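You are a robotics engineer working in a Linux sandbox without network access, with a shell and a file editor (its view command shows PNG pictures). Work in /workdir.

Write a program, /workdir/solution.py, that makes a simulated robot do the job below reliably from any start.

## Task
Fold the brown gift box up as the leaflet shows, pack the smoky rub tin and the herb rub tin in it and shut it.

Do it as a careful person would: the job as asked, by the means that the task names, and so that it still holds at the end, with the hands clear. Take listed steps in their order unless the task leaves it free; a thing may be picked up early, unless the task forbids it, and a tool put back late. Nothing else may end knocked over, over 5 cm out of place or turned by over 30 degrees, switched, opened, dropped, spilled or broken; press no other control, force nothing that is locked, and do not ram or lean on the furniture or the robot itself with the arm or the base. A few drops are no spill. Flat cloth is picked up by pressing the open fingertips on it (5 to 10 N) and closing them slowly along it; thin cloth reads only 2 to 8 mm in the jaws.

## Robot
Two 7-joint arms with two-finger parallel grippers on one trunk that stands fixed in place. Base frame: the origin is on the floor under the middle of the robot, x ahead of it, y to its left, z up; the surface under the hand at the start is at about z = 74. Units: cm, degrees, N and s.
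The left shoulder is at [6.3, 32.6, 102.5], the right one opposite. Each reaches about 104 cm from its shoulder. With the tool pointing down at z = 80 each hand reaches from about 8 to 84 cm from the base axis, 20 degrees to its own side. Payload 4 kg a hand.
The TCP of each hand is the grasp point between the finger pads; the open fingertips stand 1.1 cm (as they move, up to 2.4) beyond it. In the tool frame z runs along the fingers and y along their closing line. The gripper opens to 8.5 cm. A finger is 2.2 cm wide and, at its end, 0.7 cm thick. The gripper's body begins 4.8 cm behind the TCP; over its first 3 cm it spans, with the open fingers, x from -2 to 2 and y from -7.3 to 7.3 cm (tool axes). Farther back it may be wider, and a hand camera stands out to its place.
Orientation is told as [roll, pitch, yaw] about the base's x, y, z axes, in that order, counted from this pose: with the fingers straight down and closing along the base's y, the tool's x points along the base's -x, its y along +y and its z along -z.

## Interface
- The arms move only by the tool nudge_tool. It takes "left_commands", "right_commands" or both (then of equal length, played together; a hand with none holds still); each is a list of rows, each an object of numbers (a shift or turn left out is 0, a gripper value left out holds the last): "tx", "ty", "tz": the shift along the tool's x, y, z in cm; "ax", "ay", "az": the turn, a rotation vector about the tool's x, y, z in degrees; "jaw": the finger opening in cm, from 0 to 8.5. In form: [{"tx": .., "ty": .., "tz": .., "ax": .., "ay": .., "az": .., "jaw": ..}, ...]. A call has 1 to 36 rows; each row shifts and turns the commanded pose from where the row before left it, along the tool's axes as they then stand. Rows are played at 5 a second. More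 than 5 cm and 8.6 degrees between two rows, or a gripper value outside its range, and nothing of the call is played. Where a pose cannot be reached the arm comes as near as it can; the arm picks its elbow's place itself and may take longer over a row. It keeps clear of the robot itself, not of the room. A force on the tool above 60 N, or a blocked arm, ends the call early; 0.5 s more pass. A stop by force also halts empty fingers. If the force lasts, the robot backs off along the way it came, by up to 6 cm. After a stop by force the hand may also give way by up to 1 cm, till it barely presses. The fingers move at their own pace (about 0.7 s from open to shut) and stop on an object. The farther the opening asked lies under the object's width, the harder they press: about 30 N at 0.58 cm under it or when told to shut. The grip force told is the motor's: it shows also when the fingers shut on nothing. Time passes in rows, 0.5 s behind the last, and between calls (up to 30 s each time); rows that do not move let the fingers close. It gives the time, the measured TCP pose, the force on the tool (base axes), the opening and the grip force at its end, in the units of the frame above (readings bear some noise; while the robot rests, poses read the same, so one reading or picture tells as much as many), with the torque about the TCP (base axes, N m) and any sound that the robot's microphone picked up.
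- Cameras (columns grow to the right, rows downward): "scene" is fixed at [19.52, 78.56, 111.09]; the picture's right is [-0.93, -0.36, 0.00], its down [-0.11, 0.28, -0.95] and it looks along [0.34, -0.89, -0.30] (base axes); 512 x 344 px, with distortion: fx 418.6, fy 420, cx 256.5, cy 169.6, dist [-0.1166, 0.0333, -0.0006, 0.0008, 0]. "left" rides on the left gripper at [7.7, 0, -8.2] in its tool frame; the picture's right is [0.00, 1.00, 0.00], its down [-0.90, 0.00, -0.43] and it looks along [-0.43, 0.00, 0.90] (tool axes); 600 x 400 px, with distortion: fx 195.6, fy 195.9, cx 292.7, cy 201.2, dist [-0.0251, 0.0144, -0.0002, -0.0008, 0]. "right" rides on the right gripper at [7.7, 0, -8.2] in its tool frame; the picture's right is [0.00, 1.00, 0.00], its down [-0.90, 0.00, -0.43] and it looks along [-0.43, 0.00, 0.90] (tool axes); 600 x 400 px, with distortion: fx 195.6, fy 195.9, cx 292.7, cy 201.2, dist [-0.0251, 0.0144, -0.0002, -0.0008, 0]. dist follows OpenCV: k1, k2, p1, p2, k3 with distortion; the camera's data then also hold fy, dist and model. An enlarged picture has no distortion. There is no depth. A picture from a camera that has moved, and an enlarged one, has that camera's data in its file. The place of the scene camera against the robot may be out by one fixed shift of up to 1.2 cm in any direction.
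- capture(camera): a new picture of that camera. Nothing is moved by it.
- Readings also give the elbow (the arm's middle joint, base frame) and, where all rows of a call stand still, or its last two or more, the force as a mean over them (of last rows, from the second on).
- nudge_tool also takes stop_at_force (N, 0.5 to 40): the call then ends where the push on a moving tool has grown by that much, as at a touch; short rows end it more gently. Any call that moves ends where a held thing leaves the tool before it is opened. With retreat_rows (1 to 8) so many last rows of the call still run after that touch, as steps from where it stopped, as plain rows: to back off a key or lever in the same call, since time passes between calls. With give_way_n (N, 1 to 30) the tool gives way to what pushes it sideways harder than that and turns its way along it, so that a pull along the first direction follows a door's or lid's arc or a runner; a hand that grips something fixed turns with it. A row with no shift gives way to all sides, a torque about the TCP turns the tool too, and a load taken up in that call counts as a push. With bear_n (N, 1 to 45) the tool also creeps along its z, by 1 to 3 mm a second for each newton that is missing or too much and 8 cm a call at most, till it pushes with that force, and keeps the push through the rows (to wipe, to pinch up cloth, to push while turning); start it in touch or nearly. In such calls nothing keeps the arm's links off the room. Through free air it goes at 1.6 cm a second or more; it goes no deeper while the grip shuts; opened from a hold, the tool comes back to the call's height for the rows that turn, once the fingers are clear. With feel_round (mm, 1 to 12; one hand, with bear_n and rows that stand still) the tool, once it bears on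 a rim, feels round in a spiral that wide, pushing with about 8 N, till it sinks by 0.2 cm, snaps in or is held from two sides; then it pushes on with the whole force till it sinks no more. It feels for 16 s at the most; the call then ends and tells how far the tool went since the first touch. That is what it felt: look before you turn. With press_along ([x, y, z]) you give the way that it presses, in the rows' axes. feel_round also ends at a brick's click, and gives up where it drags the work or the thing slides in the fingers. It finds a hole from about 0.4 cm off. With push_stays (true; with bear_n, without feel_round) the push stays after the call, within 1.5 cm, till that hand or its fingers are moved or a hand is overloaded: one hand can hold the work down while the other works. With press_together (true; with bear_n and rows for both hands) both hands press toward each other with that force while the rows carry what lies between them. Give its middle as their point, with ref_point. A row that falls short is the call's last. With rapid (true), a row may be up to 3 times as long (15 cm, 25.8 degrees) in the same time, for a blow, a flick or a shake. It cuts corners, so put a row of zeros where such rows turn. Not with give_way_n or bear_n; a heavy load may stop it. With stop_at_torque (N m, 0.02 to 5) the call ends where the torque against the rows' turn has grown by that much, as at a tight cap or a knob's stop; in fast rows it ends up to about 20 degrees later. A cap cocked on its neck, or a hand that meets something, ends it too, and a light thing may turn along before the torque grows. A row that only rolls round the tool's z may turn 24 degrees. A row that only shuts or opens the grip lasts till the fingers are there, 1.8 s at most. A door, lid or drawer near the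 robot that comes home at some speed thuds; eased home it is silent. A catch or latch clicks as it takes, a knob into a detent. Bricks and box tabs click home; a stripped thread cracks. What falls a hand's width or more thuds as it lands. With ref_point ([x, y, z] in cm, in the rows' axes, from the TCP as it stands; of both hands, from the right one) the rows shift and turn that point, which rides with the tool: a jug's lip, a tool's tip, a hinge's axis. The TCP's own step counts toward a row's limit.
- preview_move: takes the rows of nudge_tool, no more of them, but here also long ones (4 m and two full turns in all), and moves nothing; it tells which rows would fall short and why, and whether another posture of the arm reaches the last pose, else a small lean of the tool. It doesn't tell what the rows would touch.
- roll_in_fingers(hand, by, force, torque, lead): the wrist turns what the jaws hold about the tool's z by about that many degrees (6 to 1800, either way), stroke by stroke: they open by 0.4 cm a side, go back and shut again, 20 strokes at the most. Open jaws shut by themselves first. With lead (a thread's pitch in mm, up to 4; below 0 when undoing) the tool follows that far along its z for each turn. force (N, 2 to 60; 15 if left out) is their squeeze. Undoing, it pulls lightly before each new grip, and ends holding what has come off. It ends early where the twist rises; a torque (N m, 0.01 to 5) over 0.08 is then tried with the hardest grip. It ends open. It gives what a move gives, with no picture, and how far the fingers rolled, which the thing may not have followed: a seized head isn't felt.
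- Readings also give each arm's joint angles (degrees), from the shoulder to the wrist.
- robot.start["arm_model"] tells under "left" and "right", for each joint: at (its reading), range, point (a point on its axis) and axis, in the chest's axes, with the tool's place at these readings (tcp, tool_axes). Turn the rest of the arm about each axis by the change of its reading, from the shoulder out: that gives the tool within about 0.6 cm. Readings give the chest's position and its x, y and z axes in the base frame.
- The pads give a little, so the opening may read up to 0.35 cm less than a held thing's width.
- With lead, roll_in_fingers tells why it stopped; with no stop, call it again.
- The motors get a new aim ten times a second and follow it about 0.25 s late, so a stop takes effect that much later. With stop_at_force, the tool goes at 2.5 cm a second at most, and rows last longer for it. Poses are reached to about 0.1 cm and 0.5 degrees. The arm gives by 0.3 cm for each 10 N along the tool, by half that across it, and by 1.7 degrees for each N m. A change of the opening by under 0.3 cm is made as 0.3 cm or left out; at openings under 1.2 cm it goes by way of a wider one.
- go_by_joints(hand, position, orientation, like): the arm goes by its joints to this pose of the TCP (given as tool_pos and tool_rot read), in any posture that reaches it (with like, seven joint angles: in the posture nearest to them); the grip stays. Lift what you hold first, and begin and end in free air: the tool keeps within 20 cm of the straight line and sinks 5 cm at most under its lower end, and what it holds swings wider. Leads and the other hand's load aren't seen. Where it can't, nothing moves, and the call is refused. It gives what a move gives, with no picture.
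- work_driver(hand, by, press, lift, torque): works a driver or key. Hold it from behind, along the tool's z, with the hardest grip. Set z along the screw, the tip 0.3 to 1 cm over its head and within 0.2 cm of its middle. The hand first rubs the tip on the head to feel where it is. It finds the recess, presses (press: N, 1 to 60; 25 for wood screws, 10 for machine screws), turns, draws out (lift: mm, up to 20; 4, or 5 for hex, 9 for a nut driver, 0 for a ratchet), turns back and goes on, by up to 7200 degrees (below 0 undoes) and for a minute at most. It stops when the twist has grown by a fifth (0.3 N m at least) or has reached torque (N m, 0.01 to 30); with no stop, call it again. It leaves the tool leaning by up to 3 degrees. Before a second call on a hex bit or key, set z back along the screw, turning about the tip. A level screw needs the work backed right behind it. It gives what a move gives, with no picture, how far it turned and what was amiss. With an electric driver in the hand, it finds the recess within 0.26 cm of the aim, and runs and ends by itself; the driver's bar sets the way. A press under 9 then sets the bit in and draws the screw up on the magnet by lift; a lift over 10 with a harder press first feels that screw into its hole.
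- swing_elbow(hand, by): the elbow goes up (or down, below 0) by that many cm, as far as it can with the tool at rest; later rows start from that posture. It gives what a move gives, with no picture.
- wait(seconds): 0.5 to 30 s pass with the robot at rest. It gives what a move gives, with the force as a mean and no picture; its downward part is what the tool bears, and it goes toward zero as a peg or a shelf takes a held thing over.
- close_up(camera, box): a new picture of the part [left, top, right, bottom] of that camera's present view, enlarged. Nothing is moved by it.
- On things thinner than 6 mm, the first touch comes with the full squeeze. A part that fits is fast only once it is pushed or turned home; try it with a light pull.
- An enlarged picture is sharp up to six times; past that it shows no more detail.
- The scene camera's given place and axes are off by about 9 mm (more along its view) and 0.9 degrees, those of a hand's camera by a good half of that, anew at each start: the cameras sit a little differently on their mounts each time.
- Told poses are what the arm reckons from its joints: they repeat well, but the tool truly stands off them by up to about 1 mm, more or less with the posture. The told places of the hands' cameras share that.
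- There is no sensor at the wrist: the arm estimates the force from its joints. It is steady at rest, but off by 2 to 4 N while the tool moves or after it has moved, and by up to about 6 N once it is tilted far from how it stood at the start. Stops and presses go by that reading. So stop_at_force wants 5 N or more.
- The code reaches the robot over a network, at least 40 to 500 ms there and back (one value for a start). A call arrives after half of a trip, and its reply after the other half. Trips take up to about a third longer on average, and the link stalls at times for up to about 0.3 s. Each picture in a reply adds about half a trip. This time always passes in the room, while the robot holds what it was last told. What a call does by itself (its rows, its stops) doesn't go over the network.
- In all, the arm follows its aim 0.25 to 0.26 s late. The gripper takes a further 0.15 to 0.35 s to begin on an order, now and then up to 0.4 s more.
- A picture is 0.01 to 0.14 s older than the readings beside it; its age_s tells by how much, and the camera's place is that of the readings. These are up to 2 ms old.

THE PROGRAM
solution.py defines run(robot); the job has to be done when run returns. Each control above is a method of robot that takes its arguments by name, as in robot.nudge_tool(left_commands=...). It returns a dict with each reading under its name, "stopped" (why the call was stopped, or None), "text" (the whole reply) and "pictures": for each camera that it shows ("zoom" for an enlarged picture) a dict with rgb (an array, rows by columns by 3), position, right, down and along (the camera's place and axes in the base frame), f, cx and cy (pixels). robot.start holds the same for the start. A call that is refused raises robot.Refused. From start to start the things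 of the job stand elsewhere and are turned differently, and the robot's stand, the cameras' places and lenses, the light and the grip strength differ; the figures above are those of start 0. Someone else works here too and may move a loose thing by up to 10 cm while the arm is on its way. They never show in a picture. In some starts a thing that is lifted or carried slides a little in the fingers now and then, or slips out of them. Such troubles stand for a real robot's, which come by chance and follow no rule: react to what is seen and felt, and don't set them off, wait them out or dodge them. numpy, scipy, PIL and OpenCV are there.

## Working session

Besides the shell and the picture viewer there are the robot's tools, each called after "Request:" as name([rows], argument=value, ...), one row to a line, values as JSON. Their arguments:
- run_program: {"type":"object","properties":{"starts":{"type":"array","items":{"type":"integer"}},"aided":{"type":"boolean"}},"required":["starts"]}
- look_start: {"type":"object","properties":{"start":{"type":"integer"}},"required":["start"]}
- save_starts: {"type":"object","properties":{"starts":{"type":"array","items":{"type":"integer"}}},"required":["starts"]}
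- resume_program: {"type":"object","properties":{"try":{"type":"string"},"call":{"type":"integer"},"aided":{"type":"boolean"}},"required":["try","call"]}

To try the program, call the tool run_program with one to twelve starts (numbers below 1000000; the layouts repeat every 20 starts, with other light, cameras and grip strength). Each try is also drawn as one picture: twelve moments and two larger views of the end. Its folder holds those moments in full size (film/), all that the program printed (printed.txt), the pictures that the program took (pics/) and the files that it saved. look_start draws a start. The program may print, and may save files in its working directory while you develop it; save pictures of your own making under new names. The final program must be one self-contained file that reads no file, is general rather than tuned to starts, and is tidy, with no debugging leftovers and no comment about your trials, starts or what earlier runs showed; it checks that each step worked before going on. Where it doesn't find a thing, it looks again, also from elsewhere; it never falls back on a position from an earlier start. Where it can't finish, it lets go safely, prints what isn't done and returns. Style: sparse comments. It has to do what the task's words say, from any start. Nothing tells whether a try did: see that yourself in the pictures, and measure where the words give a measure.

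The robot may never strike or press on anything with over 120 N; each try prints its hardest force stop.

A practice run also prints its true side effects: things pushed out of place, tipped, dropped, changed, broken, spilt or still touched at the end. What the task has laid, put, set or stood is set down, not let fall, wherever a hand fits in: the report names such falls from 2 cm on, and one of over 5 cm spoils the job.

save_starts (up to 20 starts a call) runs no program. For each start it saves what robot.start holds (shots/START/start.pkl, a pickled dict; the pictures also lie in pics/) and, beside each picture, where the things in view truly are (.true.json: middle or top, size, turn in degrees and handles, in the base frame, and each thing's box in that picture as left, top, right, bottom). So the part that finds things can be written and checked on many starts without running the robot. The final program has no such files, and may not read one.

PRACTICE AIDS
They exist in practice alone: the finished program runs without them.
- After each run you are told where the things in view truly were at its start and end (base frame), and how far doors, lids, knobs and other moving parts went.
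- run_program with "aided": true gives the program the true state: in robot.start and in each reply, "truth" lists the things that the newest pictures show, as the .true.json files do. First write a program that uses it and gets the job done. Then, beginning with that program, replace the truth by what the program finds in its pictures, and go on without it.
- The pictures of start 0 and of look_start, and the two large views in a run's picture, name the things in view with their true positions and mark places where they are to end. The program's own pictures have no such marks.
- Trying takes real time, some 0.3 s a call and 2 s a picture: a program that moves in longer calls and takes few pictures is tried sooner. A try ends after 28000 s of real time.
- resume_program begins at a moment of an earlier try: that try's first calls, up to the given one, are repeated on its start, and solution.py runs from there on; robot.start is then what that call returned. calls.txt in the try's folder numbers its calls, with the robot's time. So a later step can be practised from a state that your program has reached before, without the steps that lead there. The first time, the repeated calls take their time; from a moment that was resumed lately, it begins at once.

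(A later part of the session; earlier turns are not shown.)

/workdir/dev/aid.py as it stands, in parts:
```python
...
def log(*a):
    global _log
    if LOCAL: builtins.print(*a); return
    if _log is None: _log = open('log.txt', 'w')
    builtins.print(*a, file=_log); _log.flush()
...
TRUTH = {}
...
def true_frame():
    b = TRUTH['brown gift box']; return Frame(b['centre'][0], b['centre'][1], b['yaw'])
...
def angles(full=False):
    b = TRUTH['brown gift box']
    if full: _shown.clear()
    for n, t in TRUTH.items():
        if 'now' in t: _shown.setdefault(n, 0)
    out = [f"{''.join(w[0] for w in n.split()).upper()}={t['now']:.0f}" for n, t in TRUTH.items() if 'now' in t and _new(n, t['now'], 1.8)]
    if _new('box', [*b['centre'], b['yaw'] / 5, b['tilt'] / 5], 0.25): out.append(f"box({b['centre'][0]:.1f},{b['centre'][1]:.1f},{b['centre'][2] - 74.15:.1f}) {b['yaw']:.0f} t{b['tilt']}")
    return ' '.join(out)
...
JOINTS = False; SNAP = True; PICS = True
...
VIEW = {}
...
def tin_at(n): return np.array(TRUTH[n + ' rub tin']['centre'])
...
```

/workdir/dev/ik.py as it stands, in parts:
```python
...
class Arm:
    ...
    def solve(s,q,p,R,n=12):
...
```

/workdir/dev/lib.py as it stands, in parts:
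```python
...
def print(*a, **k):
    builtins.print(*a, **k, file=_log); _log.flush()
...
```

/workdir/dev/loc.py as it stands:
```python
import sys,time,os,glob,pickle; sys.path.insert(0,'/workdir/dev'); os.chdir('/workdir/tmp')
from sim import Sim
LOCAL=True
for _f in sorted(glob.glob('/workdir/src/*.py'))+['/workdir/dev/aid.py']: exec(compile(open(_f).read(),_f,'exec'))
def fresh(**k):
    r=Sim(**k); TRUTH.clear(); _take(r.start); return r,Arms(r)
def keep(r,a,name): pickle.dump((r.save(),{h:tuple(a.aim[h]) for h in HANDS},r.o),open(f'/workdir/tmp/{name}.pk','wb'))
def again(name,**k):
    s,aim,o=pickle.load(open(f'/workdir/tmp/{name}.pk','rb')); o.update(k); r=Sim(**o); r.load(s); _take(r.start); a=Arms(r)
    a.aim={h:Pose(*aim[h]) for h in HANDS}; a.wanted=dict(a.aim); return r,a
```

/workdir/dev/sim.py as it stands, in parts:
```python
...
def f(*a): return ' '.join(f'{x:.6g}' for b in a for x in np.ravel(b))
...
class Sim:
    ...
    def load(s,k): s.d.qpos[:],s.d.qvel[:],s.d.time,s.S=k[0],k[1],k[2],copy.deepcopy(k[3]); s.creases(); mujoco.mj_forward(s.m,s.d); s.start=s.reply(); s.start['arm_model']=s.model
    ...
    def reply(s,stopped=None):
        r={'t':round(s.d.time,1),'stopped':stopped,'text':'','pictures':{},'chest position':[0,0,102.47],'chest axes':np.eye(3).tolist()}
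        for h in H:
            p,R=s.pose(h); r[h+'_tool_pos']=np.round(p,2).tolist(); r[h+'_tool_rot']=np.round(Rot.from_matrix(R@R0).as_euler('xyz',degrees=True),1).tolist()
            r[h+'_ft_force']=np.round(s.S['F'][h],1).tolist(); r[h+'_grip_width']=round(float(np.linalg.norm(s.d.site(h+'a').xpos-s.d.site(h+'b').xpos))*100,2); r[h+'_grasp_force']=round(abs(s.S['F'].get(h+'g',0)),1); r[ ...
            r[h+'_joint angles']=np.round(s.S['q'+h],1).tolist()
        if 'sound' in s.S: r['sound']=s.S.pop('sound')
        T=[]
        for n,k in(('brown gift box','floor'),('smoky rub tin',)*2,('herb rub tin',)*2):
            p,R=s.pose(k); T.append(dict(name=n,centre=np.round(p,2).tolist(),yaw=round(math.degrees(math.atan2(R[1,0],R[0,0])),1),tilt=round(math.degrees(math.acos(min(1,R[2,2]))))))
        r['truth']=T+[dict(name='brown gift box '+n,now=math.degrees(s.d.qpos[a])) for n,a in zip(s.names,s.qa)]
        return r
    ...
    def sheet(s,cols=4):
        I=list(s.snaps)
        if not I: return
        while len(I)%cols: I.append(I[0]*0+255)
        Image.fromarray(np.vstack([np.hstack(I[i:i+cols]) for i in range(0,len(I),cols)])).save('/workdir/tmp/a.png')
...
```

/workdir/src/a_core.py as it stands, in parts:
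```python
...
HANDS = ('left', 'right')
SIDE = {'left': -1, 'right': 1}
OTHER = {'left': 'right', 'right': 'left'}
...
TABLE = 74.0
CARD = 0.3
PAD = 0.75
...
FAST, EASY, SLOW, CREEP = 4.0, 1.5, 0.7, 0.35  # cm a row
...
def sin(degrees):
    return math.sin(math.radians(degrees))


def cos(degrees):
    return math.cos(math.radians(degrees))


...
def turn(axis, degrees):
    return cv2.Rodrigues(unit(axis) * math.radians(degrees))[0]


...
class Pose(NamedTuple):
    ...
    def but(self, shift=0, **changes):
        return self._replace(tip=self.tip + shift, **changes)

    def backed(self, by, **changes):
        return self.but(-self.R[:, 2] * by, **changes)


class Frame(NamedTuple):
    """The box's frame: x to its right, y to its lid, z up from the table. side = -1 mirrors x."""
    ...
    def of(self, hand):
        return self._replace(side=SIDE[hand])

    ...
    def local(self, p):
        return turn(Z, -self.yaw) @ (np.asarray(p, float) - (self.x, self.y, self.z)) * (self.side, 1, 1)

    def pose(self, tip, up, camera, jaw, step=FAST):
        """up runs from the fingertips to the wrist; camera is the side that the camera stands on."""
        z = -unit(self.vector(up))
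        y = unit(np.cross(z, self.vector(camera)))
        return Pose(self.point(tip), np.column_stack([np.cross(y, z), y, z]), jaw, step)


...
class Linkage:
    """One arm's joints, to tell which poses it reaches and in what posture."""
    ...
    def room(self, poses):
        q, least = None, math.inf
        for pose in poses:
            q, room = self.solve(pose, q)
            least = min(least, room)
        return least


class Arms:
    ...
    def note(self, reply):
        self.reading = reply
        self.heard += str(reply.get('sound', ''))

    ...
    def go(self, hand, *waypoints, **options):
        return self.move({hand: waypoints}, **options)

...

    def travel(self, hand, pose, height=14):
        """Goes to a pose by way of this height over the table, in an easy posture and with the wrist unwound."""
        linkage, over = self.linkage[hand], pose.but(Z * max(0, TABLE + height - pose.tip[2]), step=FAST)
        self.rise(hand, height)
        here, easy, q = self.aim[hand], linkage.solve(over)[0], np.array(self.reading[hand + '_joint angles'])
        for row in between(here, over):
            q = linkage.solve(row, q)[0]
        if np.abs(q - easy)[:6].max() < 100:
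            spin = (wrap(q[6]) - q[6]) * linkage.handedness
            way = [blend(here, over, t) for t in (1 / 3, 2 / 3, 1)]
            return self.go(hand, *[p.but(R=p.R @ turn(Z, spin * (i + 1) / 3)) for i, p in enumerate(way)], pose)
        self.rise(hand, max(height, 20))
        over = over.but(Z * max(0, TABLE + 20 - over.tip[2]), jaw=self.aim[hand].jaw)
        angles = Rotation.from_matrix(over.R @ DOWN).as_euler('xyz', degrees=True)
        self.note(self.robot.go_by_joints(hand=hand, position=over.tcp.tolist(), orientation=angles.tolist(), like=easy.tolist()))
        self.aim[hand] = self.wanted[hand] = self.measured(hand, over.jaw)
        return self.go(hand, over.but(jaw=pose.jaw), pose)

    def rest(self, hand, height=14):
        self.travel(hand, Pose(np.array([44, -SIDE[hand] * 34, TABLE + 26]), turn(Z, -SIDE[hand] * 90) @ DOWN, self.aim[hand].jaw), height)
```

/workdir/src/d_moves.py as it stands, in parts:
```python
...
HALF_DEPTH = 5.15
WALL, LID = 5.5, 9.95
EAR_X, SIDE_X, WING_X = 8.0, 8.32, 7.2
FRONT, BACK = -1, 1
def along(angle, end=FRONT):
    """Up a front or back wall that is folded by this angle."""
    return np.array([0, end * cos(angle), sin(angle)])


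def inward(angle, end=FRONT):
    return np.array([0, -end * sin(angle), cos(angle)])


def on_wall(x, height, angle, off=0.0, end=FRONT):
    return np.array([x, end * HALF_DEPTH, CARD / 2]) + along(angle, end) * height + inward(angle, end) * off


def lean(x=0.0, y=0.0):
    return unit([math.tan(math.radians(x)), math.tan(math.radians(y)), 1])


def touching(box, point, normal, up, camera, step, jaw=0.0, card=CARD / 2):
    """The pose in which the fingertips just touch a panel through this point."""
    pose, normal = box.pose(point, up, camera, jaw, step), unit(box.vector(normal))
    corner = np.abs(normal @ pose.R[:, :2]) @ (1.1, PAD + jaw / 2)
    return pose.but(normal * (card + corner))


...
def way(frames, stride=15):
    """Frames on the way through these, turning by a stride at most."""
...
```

View /workdir/tmp/a.png

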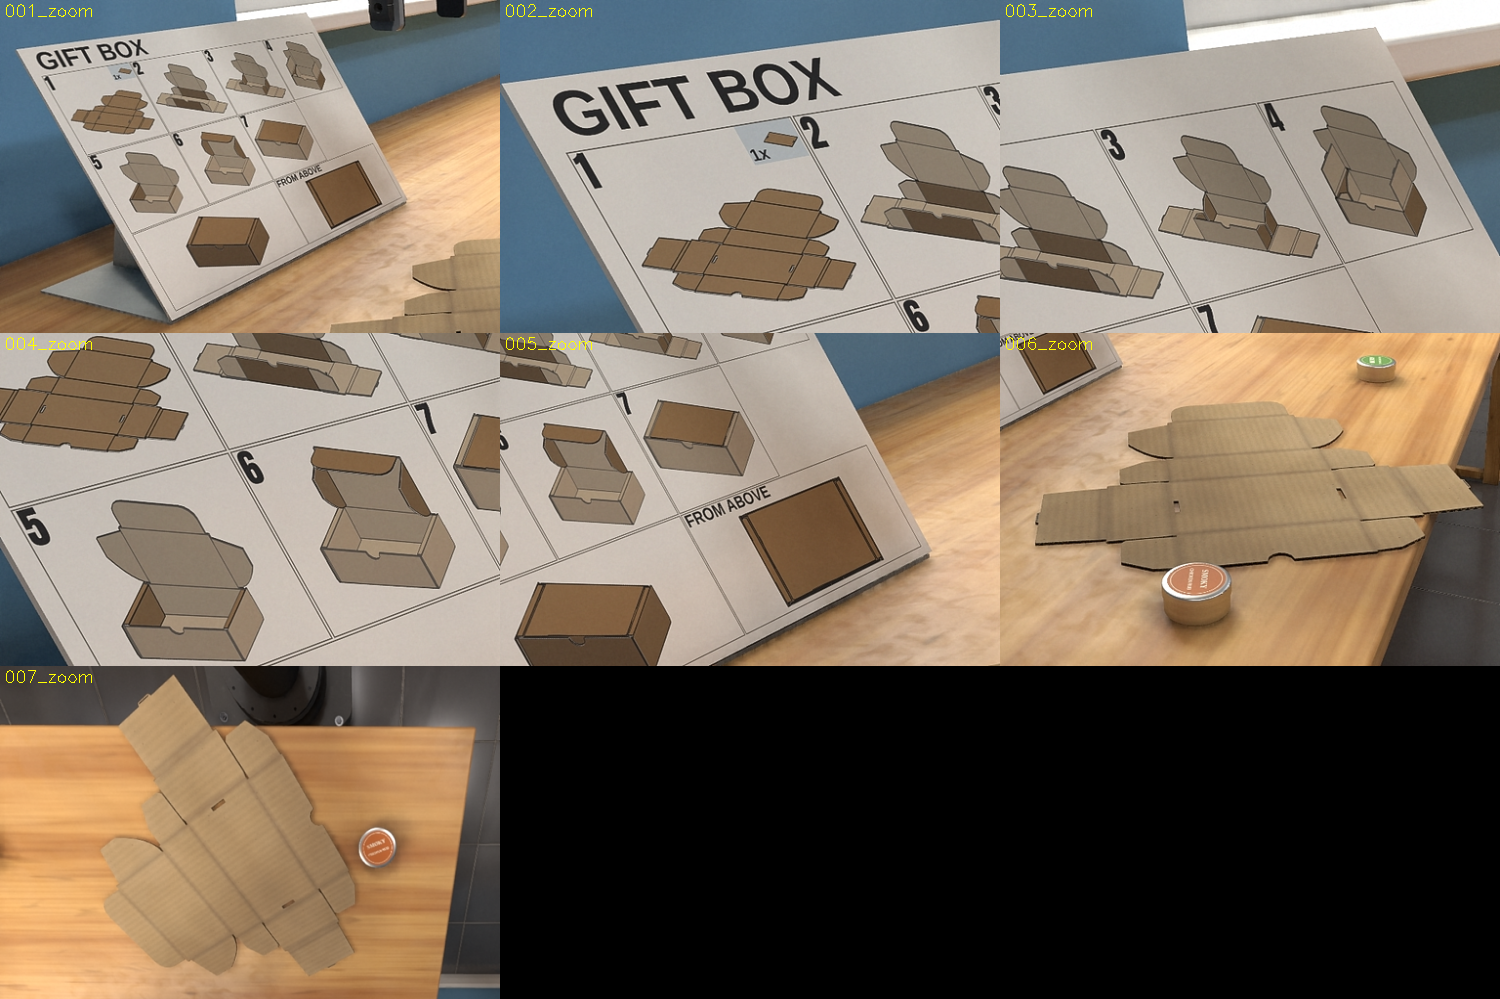

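```bash
cd /workdir
sed -i "s/reply.get('sound', '')/reply.get('heard', '')/" src/a_core.py; sed -i "s/r\['sound'\]=s.S.pop/r['heard']=s.S.pop/" dev/sim.py
cat > src/f_lid.py <<'E'


def lid_way(angle):
    """Along the lid or its tuck, tipped forward from upright by this angle."""
    return along(90 + angle, BACK)


def lid_face(angle):
    return -inward(90 + angle, BACK)


def on_lid(x, reach, angle):
    return on_wall(x, WALL, 90, end=BACK) + lid_way(angle) * reach


def lid_corner(box, angle, jaw=0.0, step=SLOW, cant=42):
    """Jaws on the lid's corner, between the tuck and a wing."""
    return box.pose(on_lid(4.0, LID - 1.6, angle), lid_way(angle) * cos(cant) + X * sin(cant), X, jaw, step)


def take_lid(arms, hand, box, angle, to=-12):
    box = box.of(hand)
    reach = lid_corner(box, to, 6.5, EASY)._replace(tip=lid_corner(box, angle).tip).backed(1.0)
    arms.travel(hand, reach.backed(8, step=FAST), 26)
    arms.go(hand, reach, reach.but(jaw=3.0))
    arms.go(hand, *[lid_corner(box, to)] * 4)


def drop_lid(arms, hand, box, angle):
    free = lid_corner(box.of(hand), angle, 3.0, EASY)
    arms.go(hand, free.but(jaw=0.0), free, free)
    arms.go(hand, free.backed(9))


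def fold_wing(arms, hand, box, lid=-12, last=170):
    box = box.of(hand)

    def finger(angle, step=EASY, gap=0.0):
        point = on_lid(WING_X + 3.3 * cos(angle), 6.0, lid) - lid_face(lid) * 3.3 * sin(angle)
        normal = X * sin(angle) + lid_face(lid) * cos(angle)
        up = lid_way(lid) * cos(58) + X * sin(58) - lid_face(lid) * np.interp(angle, [0, 160], [0, 0.25])
        return touching(box, point + normal * gap, normal, up, turn(up, 15 * box.side) @ -Y, step)

    first = finger(-5, gap=1.2)
    arms.travel(hand, first.backed(7, step=FAST), 16)
    arms.go(hand, first, *[finger(angle, EASY if angle < 100 else SLOW) for angle in (*range(0, last - 5, 20), last)])
    arms.go(hand, *[finger(angle) for angle in range(last - 20, 70, -20)], finger(80, gap=1.0), finger(80, FAST, 1.0).backed(8))


def lower_lid(arms, hand, box, last=68):
    arms.go(hand, *[lid_corner(box.of(hand), angle) for angle in range(-4, last + 1, 8)])
    arms.go(hand, *[lid_corner(box.of(hand), angle, step=EASY) for angle in range(last - 12, 30, -12)])


def backstop(box, gap, step):
    return touching(box, (0, HALF_DEPTH + gap, 3.6), Y, lean(40, 14), -Y + X * 0.1, step)


def tucking(box, lid, tuck, step=SLOW, gap=0.0, jaw=4.5, reach=3.3):
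    """The front finger is on the tuck; the rear one stands over the lid."""
    face = lid_face(lid + tuck)
    point = on_lid(0, LID, lid) + lid_way(lid + tuck) * reach + face * (CARD / 2 + gap)
    below = reach * sin(tuck) - CARD / 2 * cos(tuck) + CARD / 2 + 0.5
    tilt = max(0, lid - 90 + math.degrees(math.asin(min(1, below / jaw))))
    across = np.array([0, cos(tilt), sin(tilt)])
    up = np.array([0, -sin(tilt), cos(tilt)])
    return box.pose(point + across * (jaw / 2 + PAD * (across @ face > 0)), up, -X, jaw, step)


def tuck_in(arms, hand, box):
    other = OTHER[hand]
    arms.travel(hand, tucking(box, 15, 0, FAST), 26)
    arms.go(hand, *[tucking(box, lid, 0, EASY) for lid in range(25, 86, 12)])
    arms.travel(other, backstop(box, 1.5, FAST).backed(6), 14)
    arms.go(other, backstop(box, 1.5, EASY), backstop(box, 0, SLOW))
    arms.go(hand, *[tucking(box, *angles) for angles in ((87, 15), (86, 35), (84, 55), (80, 72))])
    arms.go(hand, *[tucking(box, *angles) for angles in ((72, 87), (63, 98), (55, 106), (54, 116))])
    arms.go(hand, *[tucking(box, *angles, CREEP) for angles in ((60, 116), (66, 114))])
    press = lambda y, z, step=SLOW: box.pose((0, y, z), Z, -X, 4.5, step)
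    arms.go(hand, press(-3.3, 7.3), press(-4.0, 6.6), press(-4.0, 5.3))
    arms.go(hand, press(-4.0, 8), press(-4.0, 14, FAST))
    arms.go(other, backstop(box, 1.5, EASY), backstop(box, 1.5, FAST).backed(10))


def tin_pose(hand, box, place, height, jaw, step):
    """The jaws stand across the box's corner, where they have room."""
    return box.of(hand).pose((0, 0, 0), Z, (1, -0.9, 0), jaw, step)._replace(tip=np.array([*place[:2], TABLE + height]))


def pack_tin(arms, hand, box, place):
    at = lambda *args: tin_pose(hand, box, *args)
    goal = box.of(hand).point((2.9, 0.2, 0))
    arms.travel(hand, at(place, 4, 8, FAST))
    arms.go(hand, at(place, 1.0, 8, EASY))
    arms.go(hand, *[at(place, 1.0, 4.5, EASY)] * 3)
    arms.travel(hand, at(goal, 8.5, 4.5, FAST), 8.5)
    arms.go(hand, at(goal, 2.5, 4.5, EASY), at(goal, 1.25, 4.5, CREEP))
    arms.go(hand, *[at(goal, 1.25, 5.7, EASY)] * 3)
    arms.go(hand, at(goal, 9, 5.7, EASY))
E
cat > tmp/t7.py <<'E'
exec(open('/workdir/dev/loc.py').read())
r,a=again('s2'); log(angles(True)); F=true_frame(); JOINTS=True
VIEW.update({k: (((60,30),), dict(at=(0, 0, 9), half=20)) for k in ('pack_tin4','take_lid2','fold_wing1','lower_lid1')})
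pack_tin(a,'left',F,tin_at('smoky')); a.rest('left'); pack_tin(a,'right',F,tin_at('herb')); log(F.local(tin_at('smoky')),F.local(tin_at('herb')))
keep(r,a,'s3')
take_lid(a,'right',F,TRUTH['lid']['now']); fold_wing(a,'left',F); drop_lid(a,'right',F,-18); a.rest('right',26)
take_lid(a,'left',F,TRUTH['lid']['now']); fold_wing(a,'right',F); lower_lid(a,'left',F); drop_lid(a,'left',F,30)
keep(r,a,'s4'); r.sheet(4)
E
time python3 tmp/t7.py
```

```text
FW=83 BW=87 L=-23 ROW=89 RWT=92 RIW=87 RFE=90 RBE=90 LOW=89 LWT=92 LIW=87 LFE=90 LBE=90 box(48.0,-9.9,0.0) -90 t0
packtin1 254s  L:F0,0,0 w7.94 q[  11   42   15  108  -19   33 -116] R:F0,0,0 w2.85 q6=109 q[ -46   62 -116   97   58  109   27]  | 
packtin2 255s  L:w5.02 q[  12   41   16  108  -18   34 -116] R:q6=109 q[ -46   62 -116   97   58  109   27]  | Lpad:SRT=15
packtin3 261s  L:q[  53   54   18   76  -18   53 -163] R:q6=109 q[ -46   62 -116   97   58  109   27]  | Lpad:SRT=15
packtin4 262s  L:w5.60 q[  53   54   18   76  -18   53 -163] R:q6=109 q[ -46   62 -116   97   58  109   27]  | Lpad:SRT=14 Lcoupler:lid=1
packtin5 264s  L:q[  54   48   20   73  -16   62 -164] R:q6=109 q[ -46   62 -116   97   58  109   27]  | 
packtin6 276s  L:q[-18  13 -21  98   5  70  87] R:w7.94 q6=115 q7=175 q[ -72  103 -112  128   88  115  175]  | R-LIMIT6=115 R-LIMIT7=175
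packtin7 278s  L:q[-18  13 -21  98   5  70  87] R:w5.02 q6=115 q7=175 q[ -72  102 -112  127   86  115  175]  | R-LIMIT6=115 R-LIMIT7=175 Rpad:HRT=15
packtin8 284s  L:q[-18  13 -21  98   5  70  87] R:q[-13  90 -98 100  88  98 141]  | R-LIMIT6=114 R-LIMIT7=172 Rpad:HRT=15
packtin9 285s  L:q[-18  13 -21  98   5  70  87] R:w5.60 q[-13  90 -98 100  89  98 141]  | Rpad:HRT=14 Rcoupler:lid=1
packtin10 287s  L:q[-18  13 -21  98   5  70  87] R:q[ -12   83 -104   97   81  103  142]  | 
[-2.91  0.24  1.5 ] [2.9 0.2 1.5]
takelid1 300s L=-21 L:q[-18  13 -21  98   5  70  87] R:w3.03 q[ -31   61  -57   79    4   62 -105]  | R-LIMIT6=115 Rspring:TF=0
takelid2 301s BW=91 L=-13 L:q[-18  13 -21  98   5  70  87] R:w0.27 q[ -32   60  -57   83    4   59 -105]  | Rspring:TF=0 Rpad2:TF=6 Rpad:lid=5 Rpad2:lid=10 Rpad:TF=2
foldwing1 309s LLW=166 L:w0.26 q7=171 q[-21  64 -61 107 -16   6 171] R:q[ -32   60  -57   83    4   59 -105]  | Rpad:lid=9 Rpad2:lid=16 Rpad:TF=4 Rpad2:TF=11 L-LIMIT7=172 Lpad:LLW=5
foldwing2 311s LLW=93 L:q7=173 q[-38  60 -62 104 -14  32 173] R:q[ -32   60  -57   83    4   59 -105]  | Rpad:lid=8 Rpad2:lid=12 Rpad:TF=3 Rpad2:TF=9 Lpad:LLW=2 L-LIMIT7=173
droplid1 312s L=-23 L:q7=173 q[-38  60 -62 104 -14  32 173] R:w2.81 q[ -28   63  -56   75    3   67 -108]  | Rpad:lid=9 Rpad2:lid=12 Rpad:TF=3 Rpad2:TF=8
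droplid2 314s  L:w0.54 q7=173 q[-38  60 -62 104 -14  32 173] R:q[ -32   60  -57   65    2   81 -107]  | 
takelid1 332s  L:w3.04 q[ 16  49   1  75 -50  64 -84] R:q[ -51   52 -104   96   50   97   37]  | 
takelid2 333s L=-13 L:w0.27 q[ 17  48   0  79 -51  62 -83] R:q[ -51   52 -104   96   50   97   37]  | Lpad2:TF=6 Lpad:lid=5 Lpad2:lid=10 Lpad:TF=2
foldwing1 342s RLW=164 box(48.2,-10.0,0.0) -89 t0 L:q[ 17  48   0  79 -51  62 -83] R:w0.26 q[ -45  114 -120  109   82   74  135]  | Lpad:lid=9 Lpad2:lid=15 Lpad:TF=4 Lpad2:TF=11 Rpad:RLW=5
foldwing2 344s RLW=92 L:q[ 17  48   0  79 -51  62 -83] R:w0.37 q[ -53  109 -127   94   63   90  150]  | Lpad:lid=7 Lpad2:lid=12 Lpad:TF=3 Lpad2:TF=9 Rpad:RLW=3
lowelid1 350s L=67 L:q4=145 q5=-174 q[ 101  117   92  145 -174   91  -39] R:w0.75 q[ -53  109 -127   94   63   90  150]  | Lpad:lid=6 Lpad2:lid=10 Lpad:TF=2 Lpad2:TF=6 L-LIMIT4=145 L-LIMIT5=174 L-UNREACH=3 L-TRUNK=17
lowelid2 352s L=32 L:q6=115 q[  77   91  106  128 -134  115  -44] R:w0.59 q[ -53  109 -127   94   63   90  150]  | L-LIMIT4=143 L-LIMIT5=174 L-TRUNK=19 Lpad:lid=8 Lpad2:lid=11 Lpad:TF=3 Lpad2:TF=6 L-LIMIT6=115
droplid1 353s  L:w2.81 q6=115 q[  76   90  106  126 -132  115  -45] R:q[ -53  109 -127   94   63   90  150]  | L-LIMIT6=115 Lpad:lid=6 Lpad2:lid=11 Lpad:TF=3 Lpad2:TF=6
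droplid2 355s  L:q6=117 q[  74   74  109  134 -111  117  -27] R:w0.37 q[ -53  109 -127   94   63   90  150]  | L-LIMIT6=117
real	0m22.523s
user	0m22.510s
sys	0m0.089s
```

```bash
cd /workdir; python3 - <<'E'
import re
s=open('src/a_core.py').read()
s=s.replace("def travel(self, hand, pose, height=14):","def travel(self, hand, pose, height=14, slack=100):").replace("[:6].max() < 100:","[:6].max() < slack:")
s=s.replace("self.aim[hand].jaw), height)\n","self.aim[hand].jaw), height, 50)\n") if s.endswith("height)\n") else s
open('src/a_core.py','w').write(s)
s=open('src/f_lid.py').read()
s=s.replace('''def lower_lid(arms, hand, box, last=68):
    arms.go(hand, *[lid_corner(box.of(hand), angle) for angle in range(-4, last + 1, 8)])
    arms.go(hand, *[lid_corner(box.of(hand), angle, step=EASY) for angle in range(last - 12, 30, -12)])
''','''def lower_lid(arms, hand, box, turned, last=68):
    """The box is turned so that the arm has room; the lid, folded far down once, then stays half shut."""
    box, turned = box.of(hand), turned.of(hand)
    arms.go(hand, *[lid_corner(f.of(hand), angle) for f, angle in zip(way([box, turned], 10), np.linspace(-12, 12, 9))])
    arms.go(hand, *[lid_corner(turned, angle) for angle in range(12, last + 1, 8)])
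    arms.go(hand, *[lid_corner(turned, angle, step=EASY) for angle in range(last - 12, 30, -12)])
''')
open('src/f_lid.py','w').write(s)
E
tail -2 src/a_core.py
cat > tmp/t7.py <<'E'
exec(open('/workdir/dev/loc.py').read())
r,a=again('s2'); log(angles(True)); F=true_frame(); a.rest('right'); a.rest('left'); P3=Frame(48,-6,235)
VIEW.update({k: (((60,30),), dict(at=(0, 0, 9), half=20)) for k in ('pack_tin4','take_lid2','fold_wing1','lower_lid2')})
pack_tin(a,'left',F,tin_at('smoky')); a.rest('left'); pack_tin(a,'right',F,tin_at('herb')); log(F.local(tin_at('smoky')),F.local(tin_at('herb')))
keep(r,a,'s3')
take_lid(a,'right',F,TRUTH['lid']['now']); fold_wing(a,'left',F); drop_lid(a,'right',F,-18); a.rest('right',26)
take_lid(a,'left',F,TRUTH['lid']['now']); fold_wing(a,'right',F); a.rest('right'); JOINTS=True; lower_lid(a,'left',F,P3); drop_lid(a,'left',P3,30)
keep(r,a,'s4')
VIEW.update({'tuck_in%d'%k: (((90,5),), dict(at=(0, 0, 9), half=15)) for k in range(1,8)})
tuck_in(a,'left',P3); log(angles(True), r.S['span']['tuck flap']); r.sheet(4)
E
time python3 tmp/t7.py | tail -22
```

```text
    def rest(self, hand, height=14):
        self.travel(hand, Pose(np.array([44, -SIDE[hand] * 34, TABLE + 26]), turn(Z, -SIDE[hand] * 90) @ DOWN, self.aim[hand].jaw), height, 50)
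foldwing1 304s LLW=165 box(48.2,-9.9,0.0) -91 t0 L:w0.45 q7=173  | Rpad:lid=10 Rpad2:lid=16 Rpad:TF=5 Rpad2:TF=11 L-LIMIT7=173 Lpad:LLW=4
foldwing2 306s LLW=93 L:w0.18 q7=175  | L-LIMIT7=175 Rpad:lid=8 Rpad2:lid=12 Rpad:TF=3 Rpad2:TF=9 Lpad:LLW=3
droplid1 307s L=-23 L:w0.39 q7=175 R:w2.81  | Rpad:lid=9 Rpad2:lid=12 Rpad:TF=3 Rpad2:TF=8
droplid2 309s  L:w0.22 q7=175  | 
takelid1 323s  L:w3.04  | L-LIMIT7=172
takelid2 324s L=-13 L:w0.27  | Lspring:TF=0 Lpad2:TF=6 Lpad:lid=5 Lpad2:lid=10 Lpad:TF=2
foldwing1 336s RLW=163 box(48.2,-10.0,0.0) -89 t0 R:w0.45  | Lpad:lid=9 Lpad2:lid=15 Lpad:TF=4 Lpad2:TF=11 Rpad:RLW=6
foldwing2 338s RLW=92 R:w0.14  | Lpad:lid=7 Lpad2:lid=12 Lpad:TF=3 Lpad2:TF=9 Rpad:RLW=4
lowelid1 343s L=-2 box(47.8,-6.1,0.1) -125 t1 L:q[ 17  58  -2  55 -38  83 -64] R:q[-21  13 -24  97   6  71  86]  | Lpad:lid=9 Lpad2:lid=11 Lpad:TF=3 Lpad2:TF=6
lowelid2 349s L=67 L:q[ -22   69  -36  119 -100   41   84] R:q[-21  13 -24  97   6  71  86]  | Lpad:lid=10 Lpad2:lid=12 Lpad:TF=3 Lpad2:TF=8
lowelid3 350s L=31 L:q[ -1  46 -22  99 -56  44 -11] R:q[-21  13 -24  97   6  71  86]  | Lpad:lid=6 Lpad2:lid=11 Lpad:TF=3 Lpad2:TF=6
droplid1 352s  L:w2.81 q[  0  46 -20  97 -54  46 -16] R:q[-21  13 -24  97   6  71  86]  | Lpad:lid=4 Lpad2:lid=9 Lpad:TF=2 Lpad2:TF=5
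droplid2 353s  L:q[ -6  39 -17  95 -49  57 -19] R:q[-21  13 -24  97   6  71  86]  | 
tuckin1 360s L=83 TF=3 L:w4.36 q[ 46  41   4  89  -4  49 -96] R:q[-21  13 -24  97   6  71  86]  | Lpad:TF=0
tuckin2 364s  L:q[ 46  41   4  89  -4  49 -96] R:w0.51 q[-27  57 -47 114 -10   6 165]  | Lpad:TF=0
tuckin3 367s FW=91 L=86 TF=50 box(48.2,-6.1,0.0) -124 t0 L:q[  61   41   14  136   -6  -41 -102] R:w0.40 q[-27  57 -47 114 -10   6 165]  | Lpad:TF=4 Rpad:BW=9
tuckin4 370s FW=84 L=76 TF=21 box(48.2,-5.8,0.0) -124 t0 L:q[ 49  34   6 103  -1  25 -98] R:w0.77 q[-27  57 -47 114 -10   6 165]  | Rpad:BW=4 Lpad:TF=4 Lpad:lid=1
tuckin5 372s L=87 TF=15 L:q[  55   34   12  119   -1   -3 -101] R:q[-27  57 -47 114 -10   6 165]  | Lpad:lid=2
tuckin6 374s TF=6 L:F0,0,14 e0.6 q[ 45  44   3  86  -2  50 -96] R:q[-27  57 -47 114 -10   6 165]  | Lpad:lid=6 Lpad:TF=2
tuckin7 376s L=48 TF=22 L:F0,0,0 q[ 45  37   3  81  -2  62 -97] R:q[-27  57 -47 114 -10   6 165]  | Lpad:lid=5 Lpad:TF=2
tuckin8 377s  L:q[ 45  37   3  81  -2  62 -97] R:w0.11 q[-41  48 -53 114 -10  21 166]  | 
FW=83 BW=91 L=48 TF=22 ROW=89 RWT=92 RIW=87 RFE=90 RBE=90 RLW=92 LOW=89 LWT=92 LIW=87 LFE=90 LBE=90 LLW=93 box(48.2,-5.8,0.0) -124 t0 [np.float64(-2.6393211024109022), np.float64(50.31483233183797)]
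real	0m28.557s
user	0m28.643s
sys	0m0.079s
```

View /workdir/tmp/a.png

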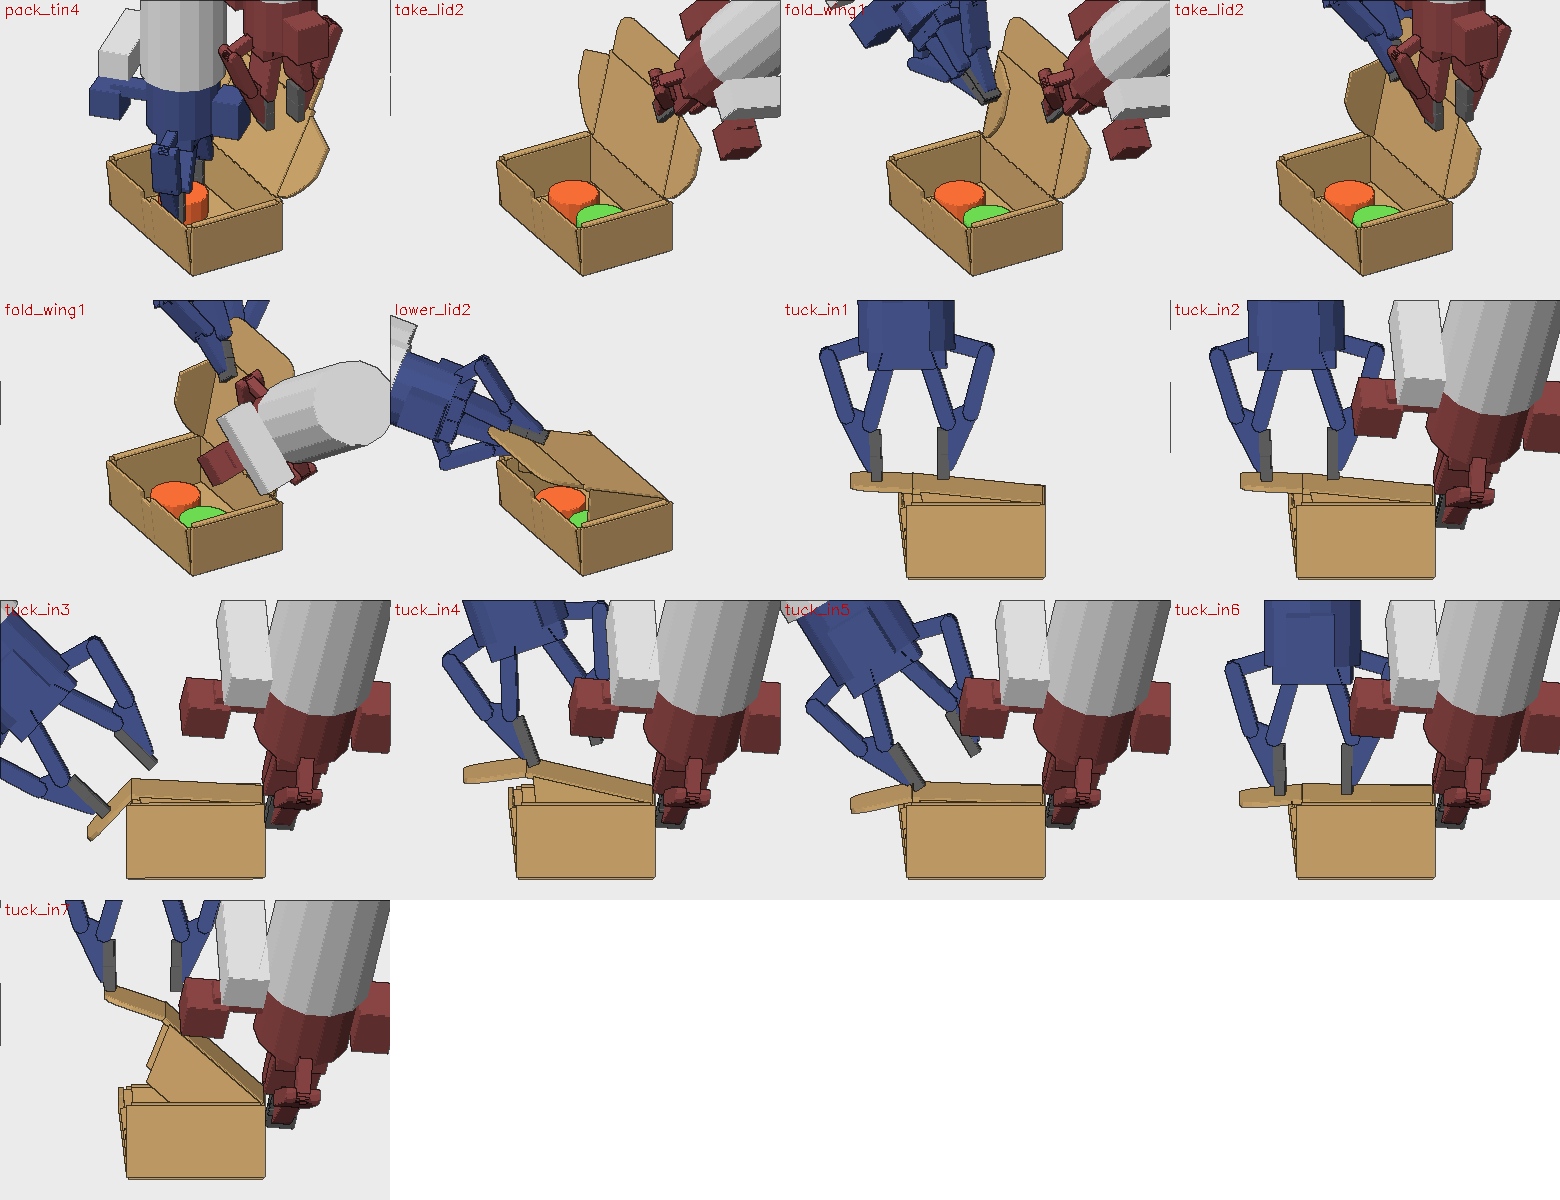

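```bash
cd /workdir; python3 - <<'E'
s=open('src/f_lid.py').read()
i=s.index('def lower_lid'); j=s.index('def tin_pose')
s=s[:i]+'''def tuck_grip(box, lid, tuck, jaw=0.0, step=SLOW, cant=20):
    way_up = lid_way(lid + tuck)
    return box.pose(on_lid(0.5, LID, lid) + way_up * 1.3, way_up * cos(cant) + X * sin(cant), X, jaw, step)


def bend_tuck(arms, hand, box, turned, last=112):
    """The box is turned so that the arm has room. The tuck is bent no farther than need be, for its spring keeps the lid shut."""
    box, turned = box.of(hand), turned.of(hand)
    grip = lambda *args: tuck_grip(turned, *args)
    arms.go(hand, *[lid_corner(f.of(hand), -12).but(Z * 0.3) for f in way([box, turned], 10)], lid_corner(turned, -20))
    loose = lid_corner(turned, -20, 1.8, EASY)
    arms.go(hand, loose, loose, grip(-20, 0, 1.8))
    arms.go(hand, *[grip(-20, 0)] * 3)
    arms.go(hand, *[grip(-20 - tuck / 16, tuck).but(-Z * 0.2) for tuck in range(14, last + 1, 14)])
    arms.go(hand, *[grip(lid, np.interp(lid, [-20, 20, 58], [90, 55, 28])).but(-Z * 0.2) for lid in range(-20, 59, 13)])
    free = grip(28, 52, 3.0, EASY)
    arms.go(hand, grip(43, 40), grip(28, 52), free, free)
    arms.go(hand, free.backed(6))


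def backstop(box, gap, step):
    return touching(box, (2, HALF_DEPTH + gap, 4.2), Y, (0.82, 0.42, 0.38), -Y, step)


def tucking(box, lid, tuck, step=SLOW, gap=0.0, jaw=4.5, reach=3.2):
    """The front finger is on the tuck; the rear one stands over the lid."""
    face = lid_face(lid + tuck)
    point = on_lid(2, LID, lid) + lid_way(lid + tuck) * reach + face * (CARD / 2 + gap)
    below = reach * sin(tuck) - CARD / 2 * cos(tuck) + CARD / 2 + 0.2
    tilt = max(0, lid - 90 + math.degrees(math.asin(min(1, below / jaw))))
    across = np.array([0, cos(tilt), sin(tilt)])
    return box.pose(point + across * jaw / 2, (0, -sin(tilt), cos(tilt)), -X, jaw, step)


def tuck_in(arms, hand, box):
    other = OTHER[hand]
    arms.travel(other, backstop(box, 1.8, FAST).backed(5), 14)
    arms.go(other, backstop(box, 1.8, EASY), backstop(box, 0, SLOW))
    arms.travel(hand, tucking(box, 26, 55, FAST, 2.5), 22)
    arms.go(hand, *[tucking(box, *angles) for angles in ((26, 55), (36, 65), (44, 78), (50, 92))])
    arms.go(hand, *[tucking(box, *angles) for angles in ((53, 104), (55, 116))])
    arms.go(hand, *[tucking(box, *angles, CREEP) for angles in ((61, 116), (67, 113))])
    press = lambda y, z, step=SLOW: box.pose((2, y, z), Z, -X, 4.5, step)
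    arms.go(hand, press(-3.3, 7.3), press(-4.0, 6.6), press(-4.0, 5.3))
    arms.go(hand, press(-4.0, 8), press(-4.0, 14, FAST))
    arms.go(other, backstop(box, 1.5, EASY), backstop(box, 1.5, FAST).backed(10))


'''+s[j:]
open('src/f_lid.py','w').write(s)
E
cat > tmp/t7.py <<'E'
exec(open('/workdir/dev/loc.py').read())
r,a=again('s3'); log(angles(True)); F=true_frame(); P3=Frame(48,-6,235)
take_lid(a,'right',F,TRUTH['lid']['now']); fold_wing(a,'left',F); drop_lid(a,'right',F,-18); a.rest('right',26)
take_lid(a,'left',F,TRUTH['lid']['now']); fold_wing(a,'right',F); a.rest('right'); keep(r,a,'s4')
E
cat > tmp/t8.py <<'E'
exec(open('/workdir/dev/loc.py').read())
r,a=again('s4'); log(angles(True)); F=Frame(48,-9.9,-90); P3=Frame(48,-6,235); JOINTS=True
VIEW.update({k: (((90,5),), dict(at=(0, 0, 9), half=15)) for k in ['tuck_in%d'%k for k in range(1,7)]+['bend_tuck4','bend_tuck5']})
bend_tuck(a,'left',F,P3); keep(r,a,'s5')
tuck_in(a,'left',P3); log(angles(True), r.S['span']['tuck flap']); r.sheet(4)
E
python3 tmp/t7.py | tail -1; python3 tmp/t8.py
```

```text
foldwing2 338s RLW=91 R:w0.11  | Lpad:lid=8 Lpad2:lid=12 Lpad:TF=3 Lpad2:TF=9 Rpad:RLW=2
FW=83 BW=91 L=-12 ROW=89 RWT=92 RIW=87 RFE=90 RBE=90 RLW=91 LOW=89 LWT=91 LIW=87 LFE=90 LBE=90 LLW=93 box(48.2,-9.9,0.0) -90 t0
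bendtuck1 344s L=-21 box(48.1,-6.1,0.0) -125 t0 L:F0,-1,1 w0.27 q4=10 q6=112 q[ 20  80 -10  10 -31 112 -94] R:F0,0,0 w0.21 q[-21  13 -24  97   6  71  86]  | Lpad:lid=7 Lpad2:lid=11 Lpad:TF=3 Lpad2:TF=8 L-UNREACH=3
bendtuck2 347s L=-23 L:w1.66 q4=10 q6=112 q[ 31  73  -7  10 -15 112 -98] R:q[-21  13 -24  97   6  71  86]  | L-UNREACH=6 Lpad:lid=4 Lpad2:lid=10 Lpad:TF=2 Lpad2:TF=6
bendtuck3 349s L=-21 L:w0.24 q4=10 q6=112 q[ 31  73  -7  10 -15 112 -98] R:w0.59 q[-21  13 -24  97   6  71  86]  | L-UNREACH=6 Lpad:TF=6 Lpad2:TF=12
bendtuck4 354s L=-27 TF=112 L:q[  54   68   35  124 -164  102   60] R:q[-21  13 -24  97   6  71  86]  | L-UNREACH=3 Lpad:TF=10 Lpad2:TF=14
bendtuck5 360s L=58 TF=28 L:q4=141 q6=116 q[  20   78   -4  141 -142  116  115] R:w0.73 q[-21  13 -24  97   6  71  86]  | Lpad:TF=12 Lpad2:TF=15 L-LIMIT4=142 L-LIMIT6=116
bendtuck6 363s L=26 TF=55 L:w2.83 q4=140 q[  20   60   -7  140 -150   95  102] R:w0.54 q[-21  13 -24  97   6  71  86]  | L-LIMIT6=115 Lpad:TF=8 Lpad2:TF=13 L-LIMIT4=142
bendtuck7 364s  L:q4=145 q7=172 q[ -30   97  -66  145 -162   61  172] R:q[-21  13 -24  97   6  71  86]  | L-LIMIT4=145 L-UNREACH=2 L-LIMIT7=172
tuckin1 375s  L:q4=145 q7=172 q[ -30   97  -66  145 -162   61  172] R:w0.23 q[ -13   63   -1  108  -81   67 -112]  | 
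tuckin2 381s L=51 TF=91 L:w4.42 q[  13   52  -62   93   61   59 -148] R:q[ -13   63   -1  108  -81   67 -112]  | L-UNREACH=3 L-LIMIT4=145 L-LIMIT7=172 Lpad:TF=2
tuckin3 383s L=56 TF=113 L:q[  14   54  -61   92   62   59 -147] R:w0.65 q[ -13   63   -1  108  -81   67 -112]  | Lpad:TF=3 Rpad:BW=6
tuckin4 384s L=66 TF=110 L:q7=-174 q[  15   48  -53  110   84   42 -174] R:w0.31 q[ -13   63   -1  108  -81   67 -112]  | Rpad:BW=15 Lpad:TF=4 L-LIMIT7=174
tuckin5 387s L=92 TF=87 L:F1,0,8 q[  16   60  -59   84   54   67 -139] R:w0.82 q[ -13   63   -1  108  -81   67 -112]  | Rpad:BW=9 Lpad:TF=3 Lpad:lid=3
tuckin6 389s  L:F0,0,0 q[  15   54  -64   78   48   77 -135] R:q[ -13   63   -1  108  -81   67 -112]  | Lpad:lid=1
tuckin7 390s  L:q[  15   54  -64   78   48   77 -135] R:w0.14 q[ -22   58    4  103  -69   77 -118]  | 
FW=83 BW=91 L=91 TF=88 ROW=89 RWT=91 RIW=87 RFE=90 RBE=90 RLW=91 LOW=89 LWT=91 LIW=87 LFE=90 LBE=90 LLW=93 box(47.8,-5.9,0.0) -126 t0 [np.float64(-2.6393211024109022), np.float64(113.53984729201593)]
```

```bash
cd /workdir; cat > tmp/k1.py <<'E'
exec(open('/workdir/dev/loc.py').read())
import itertools
st=pickle.load(open('/workdir/shots/17/start.pkl','rb'))
LK={h:Linkage(st['arm_model'][h],st['chest position']) for h in HANDS}
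def wrist(p): return p.tcp-p.R[:,2]*31
def rng(ps,h):
    sh=np.array([6,-33*SIDE[h],102.5]); d=[np.linalg.norm(wrist(p)-sh) for p in ps]; return min(d),max(d),min(wrist(p)[0] for p in ps)
def tg(box,lid,tuck,cant,cam):
    w=lid_way(lid+tuck); return box.pose(on_lid(0.5,LID,lid)+w*1.3,w*cos(cant)+X*sin(cant),cam*X,0)
res=[]
for x,y,yaw,cant,cam in itertools.product((42,46),(-20,-10),(310,330,350),(-20,0,20),(1,-1)):
    b=Frame(x,y,yaw).of('right')
    ps=[lid_corner(b,-12)]+[tg(b,l,t,cant,cam) for l,t in ((-20,0),(-22,40),(-25,80),(-27,112),(20,55),(58,28))]
    if cam==-1: ps[0]=ps[0]._replace(R=ps[0].R@turn(Z,180))
    room=LK['right'].room(ps); res.append((round(room),x,y,yaw,cant,cam,np.round(rng(ps,'right'))))
for r in sorted(res,key=lambda r:-r[0])[:14]: print(r)
E
python3 tmp/k1.py
```

```text
(8, 46, -20, 310, 20, 1, array([30., 67., 26.]))
(5, 42, -20, 310, 20, 1, array([26., 63., 22.]))
(4, 42, -20, 330, 0, 1, array([26., 66., 24.]))
(4, 46, -10, 310, 20, 1, array([26., 70., 26.]))
(3, 46, -10, 310, 20, -1, array([26., 70., 26.]))
(-1, 42, -20, 330, 20, 1, array([37., 66., 34.]))
(-1, 42, -20, 350, -20, -1, array([23., 68., 25.]))
(-2, 42, -10, 330, 20, 1, array([33., 69., 34.]))
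(-2, 46, -10, 330, 0, -1, array([25., 72., 28.]))
(-3, 42, -10, 310, 20, -1, array([22., 67., 22.]))
(-3, 46, -20, 330, 0, 1, array([29., 70., 28.]))
(-3, 46, -20, 330, 20, 1, array([40., 70., 38.]))
(-4, 42, -20, 350, -20, 1, array([23., 68., 25.]))
(-4, 42, -20, 350, 0, 1, array([34., 68., 36.]))
```

```bash
cd /workdir; cat >> tmp/k1.py <<'E'
print(LK['right'].limits.T)
for x,y,yaw,cant,cam in ((44,-18,330,10,1),(44,-18,330,10,-1),(46,-20,310,20,1)):
    b=Frame(x,y,yaw).of('right'); q=None
    for l,t in ((-20,0),(-22,20),(-22,40),(-24,60),(-25,80),(-27,112),(20,55),(58,28)):
        q,room=LK['right'].solve(tg(b,l,t,cant,cam),q); print(np.round(q).astype(int),round(room))
    print()
E
python3 tmp/k1.py | tail -30; cat dev/ik.py; grep -h "q\[" runs/03[123]*/log.txt | cut -c1-170 | head -20
```

```text
(-4, 42, -20, 350, 0, 1, array([34., 68., 36.]))
[[-175. -126. -175.    2. -175. -117. -175.]
 [ 175.  126.  175.  145.  175.  117.  175.]]
[  5  63 -68  59  46 107 -91] 10
[-11  58 -77  79  46  86 -92] 31
[-29  58 -86  99  49  63 -92] 46
[-43  63 -89 113  58  42 -90] 32
[-53  74 -85 124  72  21 -88] 21
[-65 116 -86 125  78  21 -55] 10
[-75 106 -91 129  68  31 -58] 16
[-91 129 -89 123  58  49 -30] -3

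[ 17  51 -28  59  19  96 107] 21
[  4  40 -35  80  14  73 112] 44
[-16  34 -44  99   6  47 126] 46
[-35  39 -58 114  -2  26 144] 31
[-50  59 -69 124  -2   8 162] 13
[-64 103 -74 125  16   6 183] -8
[-74  87 -73 130  12  13 178] -3
[-87 106 -68 123  19  30 189] -14

[ -4  67 -66  47  37 109 -95] 8
[-19  61 -73  72  37  85 -95] 32
[-36  59 -81  94  41  59 -93] 51
[-48  62 -83 110  49  36 -91] 35
[-57  68 -77 123  64  10 -89] 22
[-59  84 -54 126  86 -30 -73] 19
[-70  72 -55 134  97 -24 -91] 11
[-77  85 -41 130 118 -36 -87] 15

import numpy as np, cv2, pickle
class Arm:
    def __init__(s,m,chest=(0,0,102.47)):
        s.at=np.array(m['at']); s.P=np.array(m['point'])+chest; s.A=np.array(m['axis']); s.A/=np.linalg.norm(s.A,axis=1)[:,None]
        s.tcp=np.array(m['tcp'])+chest; s.R=np.array(m['tool_axes']).T; s.rng=np.array(m['range'])
    def fk(s,q):
        R=np.eye(3); t=np.zeros(3); P=[];A=[]
        for p,a,d in zip(s.P,s.A,np.radians(q-s.at)):
            P.append(R@p+t); A.append(R@a); M=cv2.Rodrigues(a*d)[0]; t=t+R@(p-M@p); R=R@M
        return R@s.tcp+t,R@s.R,np.array(P),np.array(A)
    def solve(s,q,p,R,n=12):
        q=np.array(q,float)
        for _ in range(n):
            x,M,P,A=s.fk(q); e=np.r_[(p-x)/30,cv2.Rodrigues(R@M.T)[0].ravel()]
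            if np.linalg.norm(e)<1e-3: break
            J=np.r_[np.cross(A,x-P).T/30,A.T]; free=np.ones(7)
            for _ in range(3):
                Jf=J*free; dq=np.degrees(Jf.T@np.linalg.solve(Jf@Jf.T+1e-3*np.eye(6),e)); dq*=min(1,15/max(1e-9,np.abs(dq).max()))
                bad=(q+dq<s.rng[:,0])|(q+dq>s.rng[:,1])
                if not (bad&(free>0)).any(): break
                free[bad]=0
            q=np.clip(q+dq,*s.rng.T)
        x,M,P,A=s.fk(q); return q,np.linalg.norm(p-x)+30*np.linalg.norm(cv2.Rodrigues(R@M.T)[0]),P
MODEL=pickle.load(open('/workdir/shots/17/start.pkl','rb'))['arm_model']
ARM={h:Arm(MODEL[h]) for h in MODEL}
```

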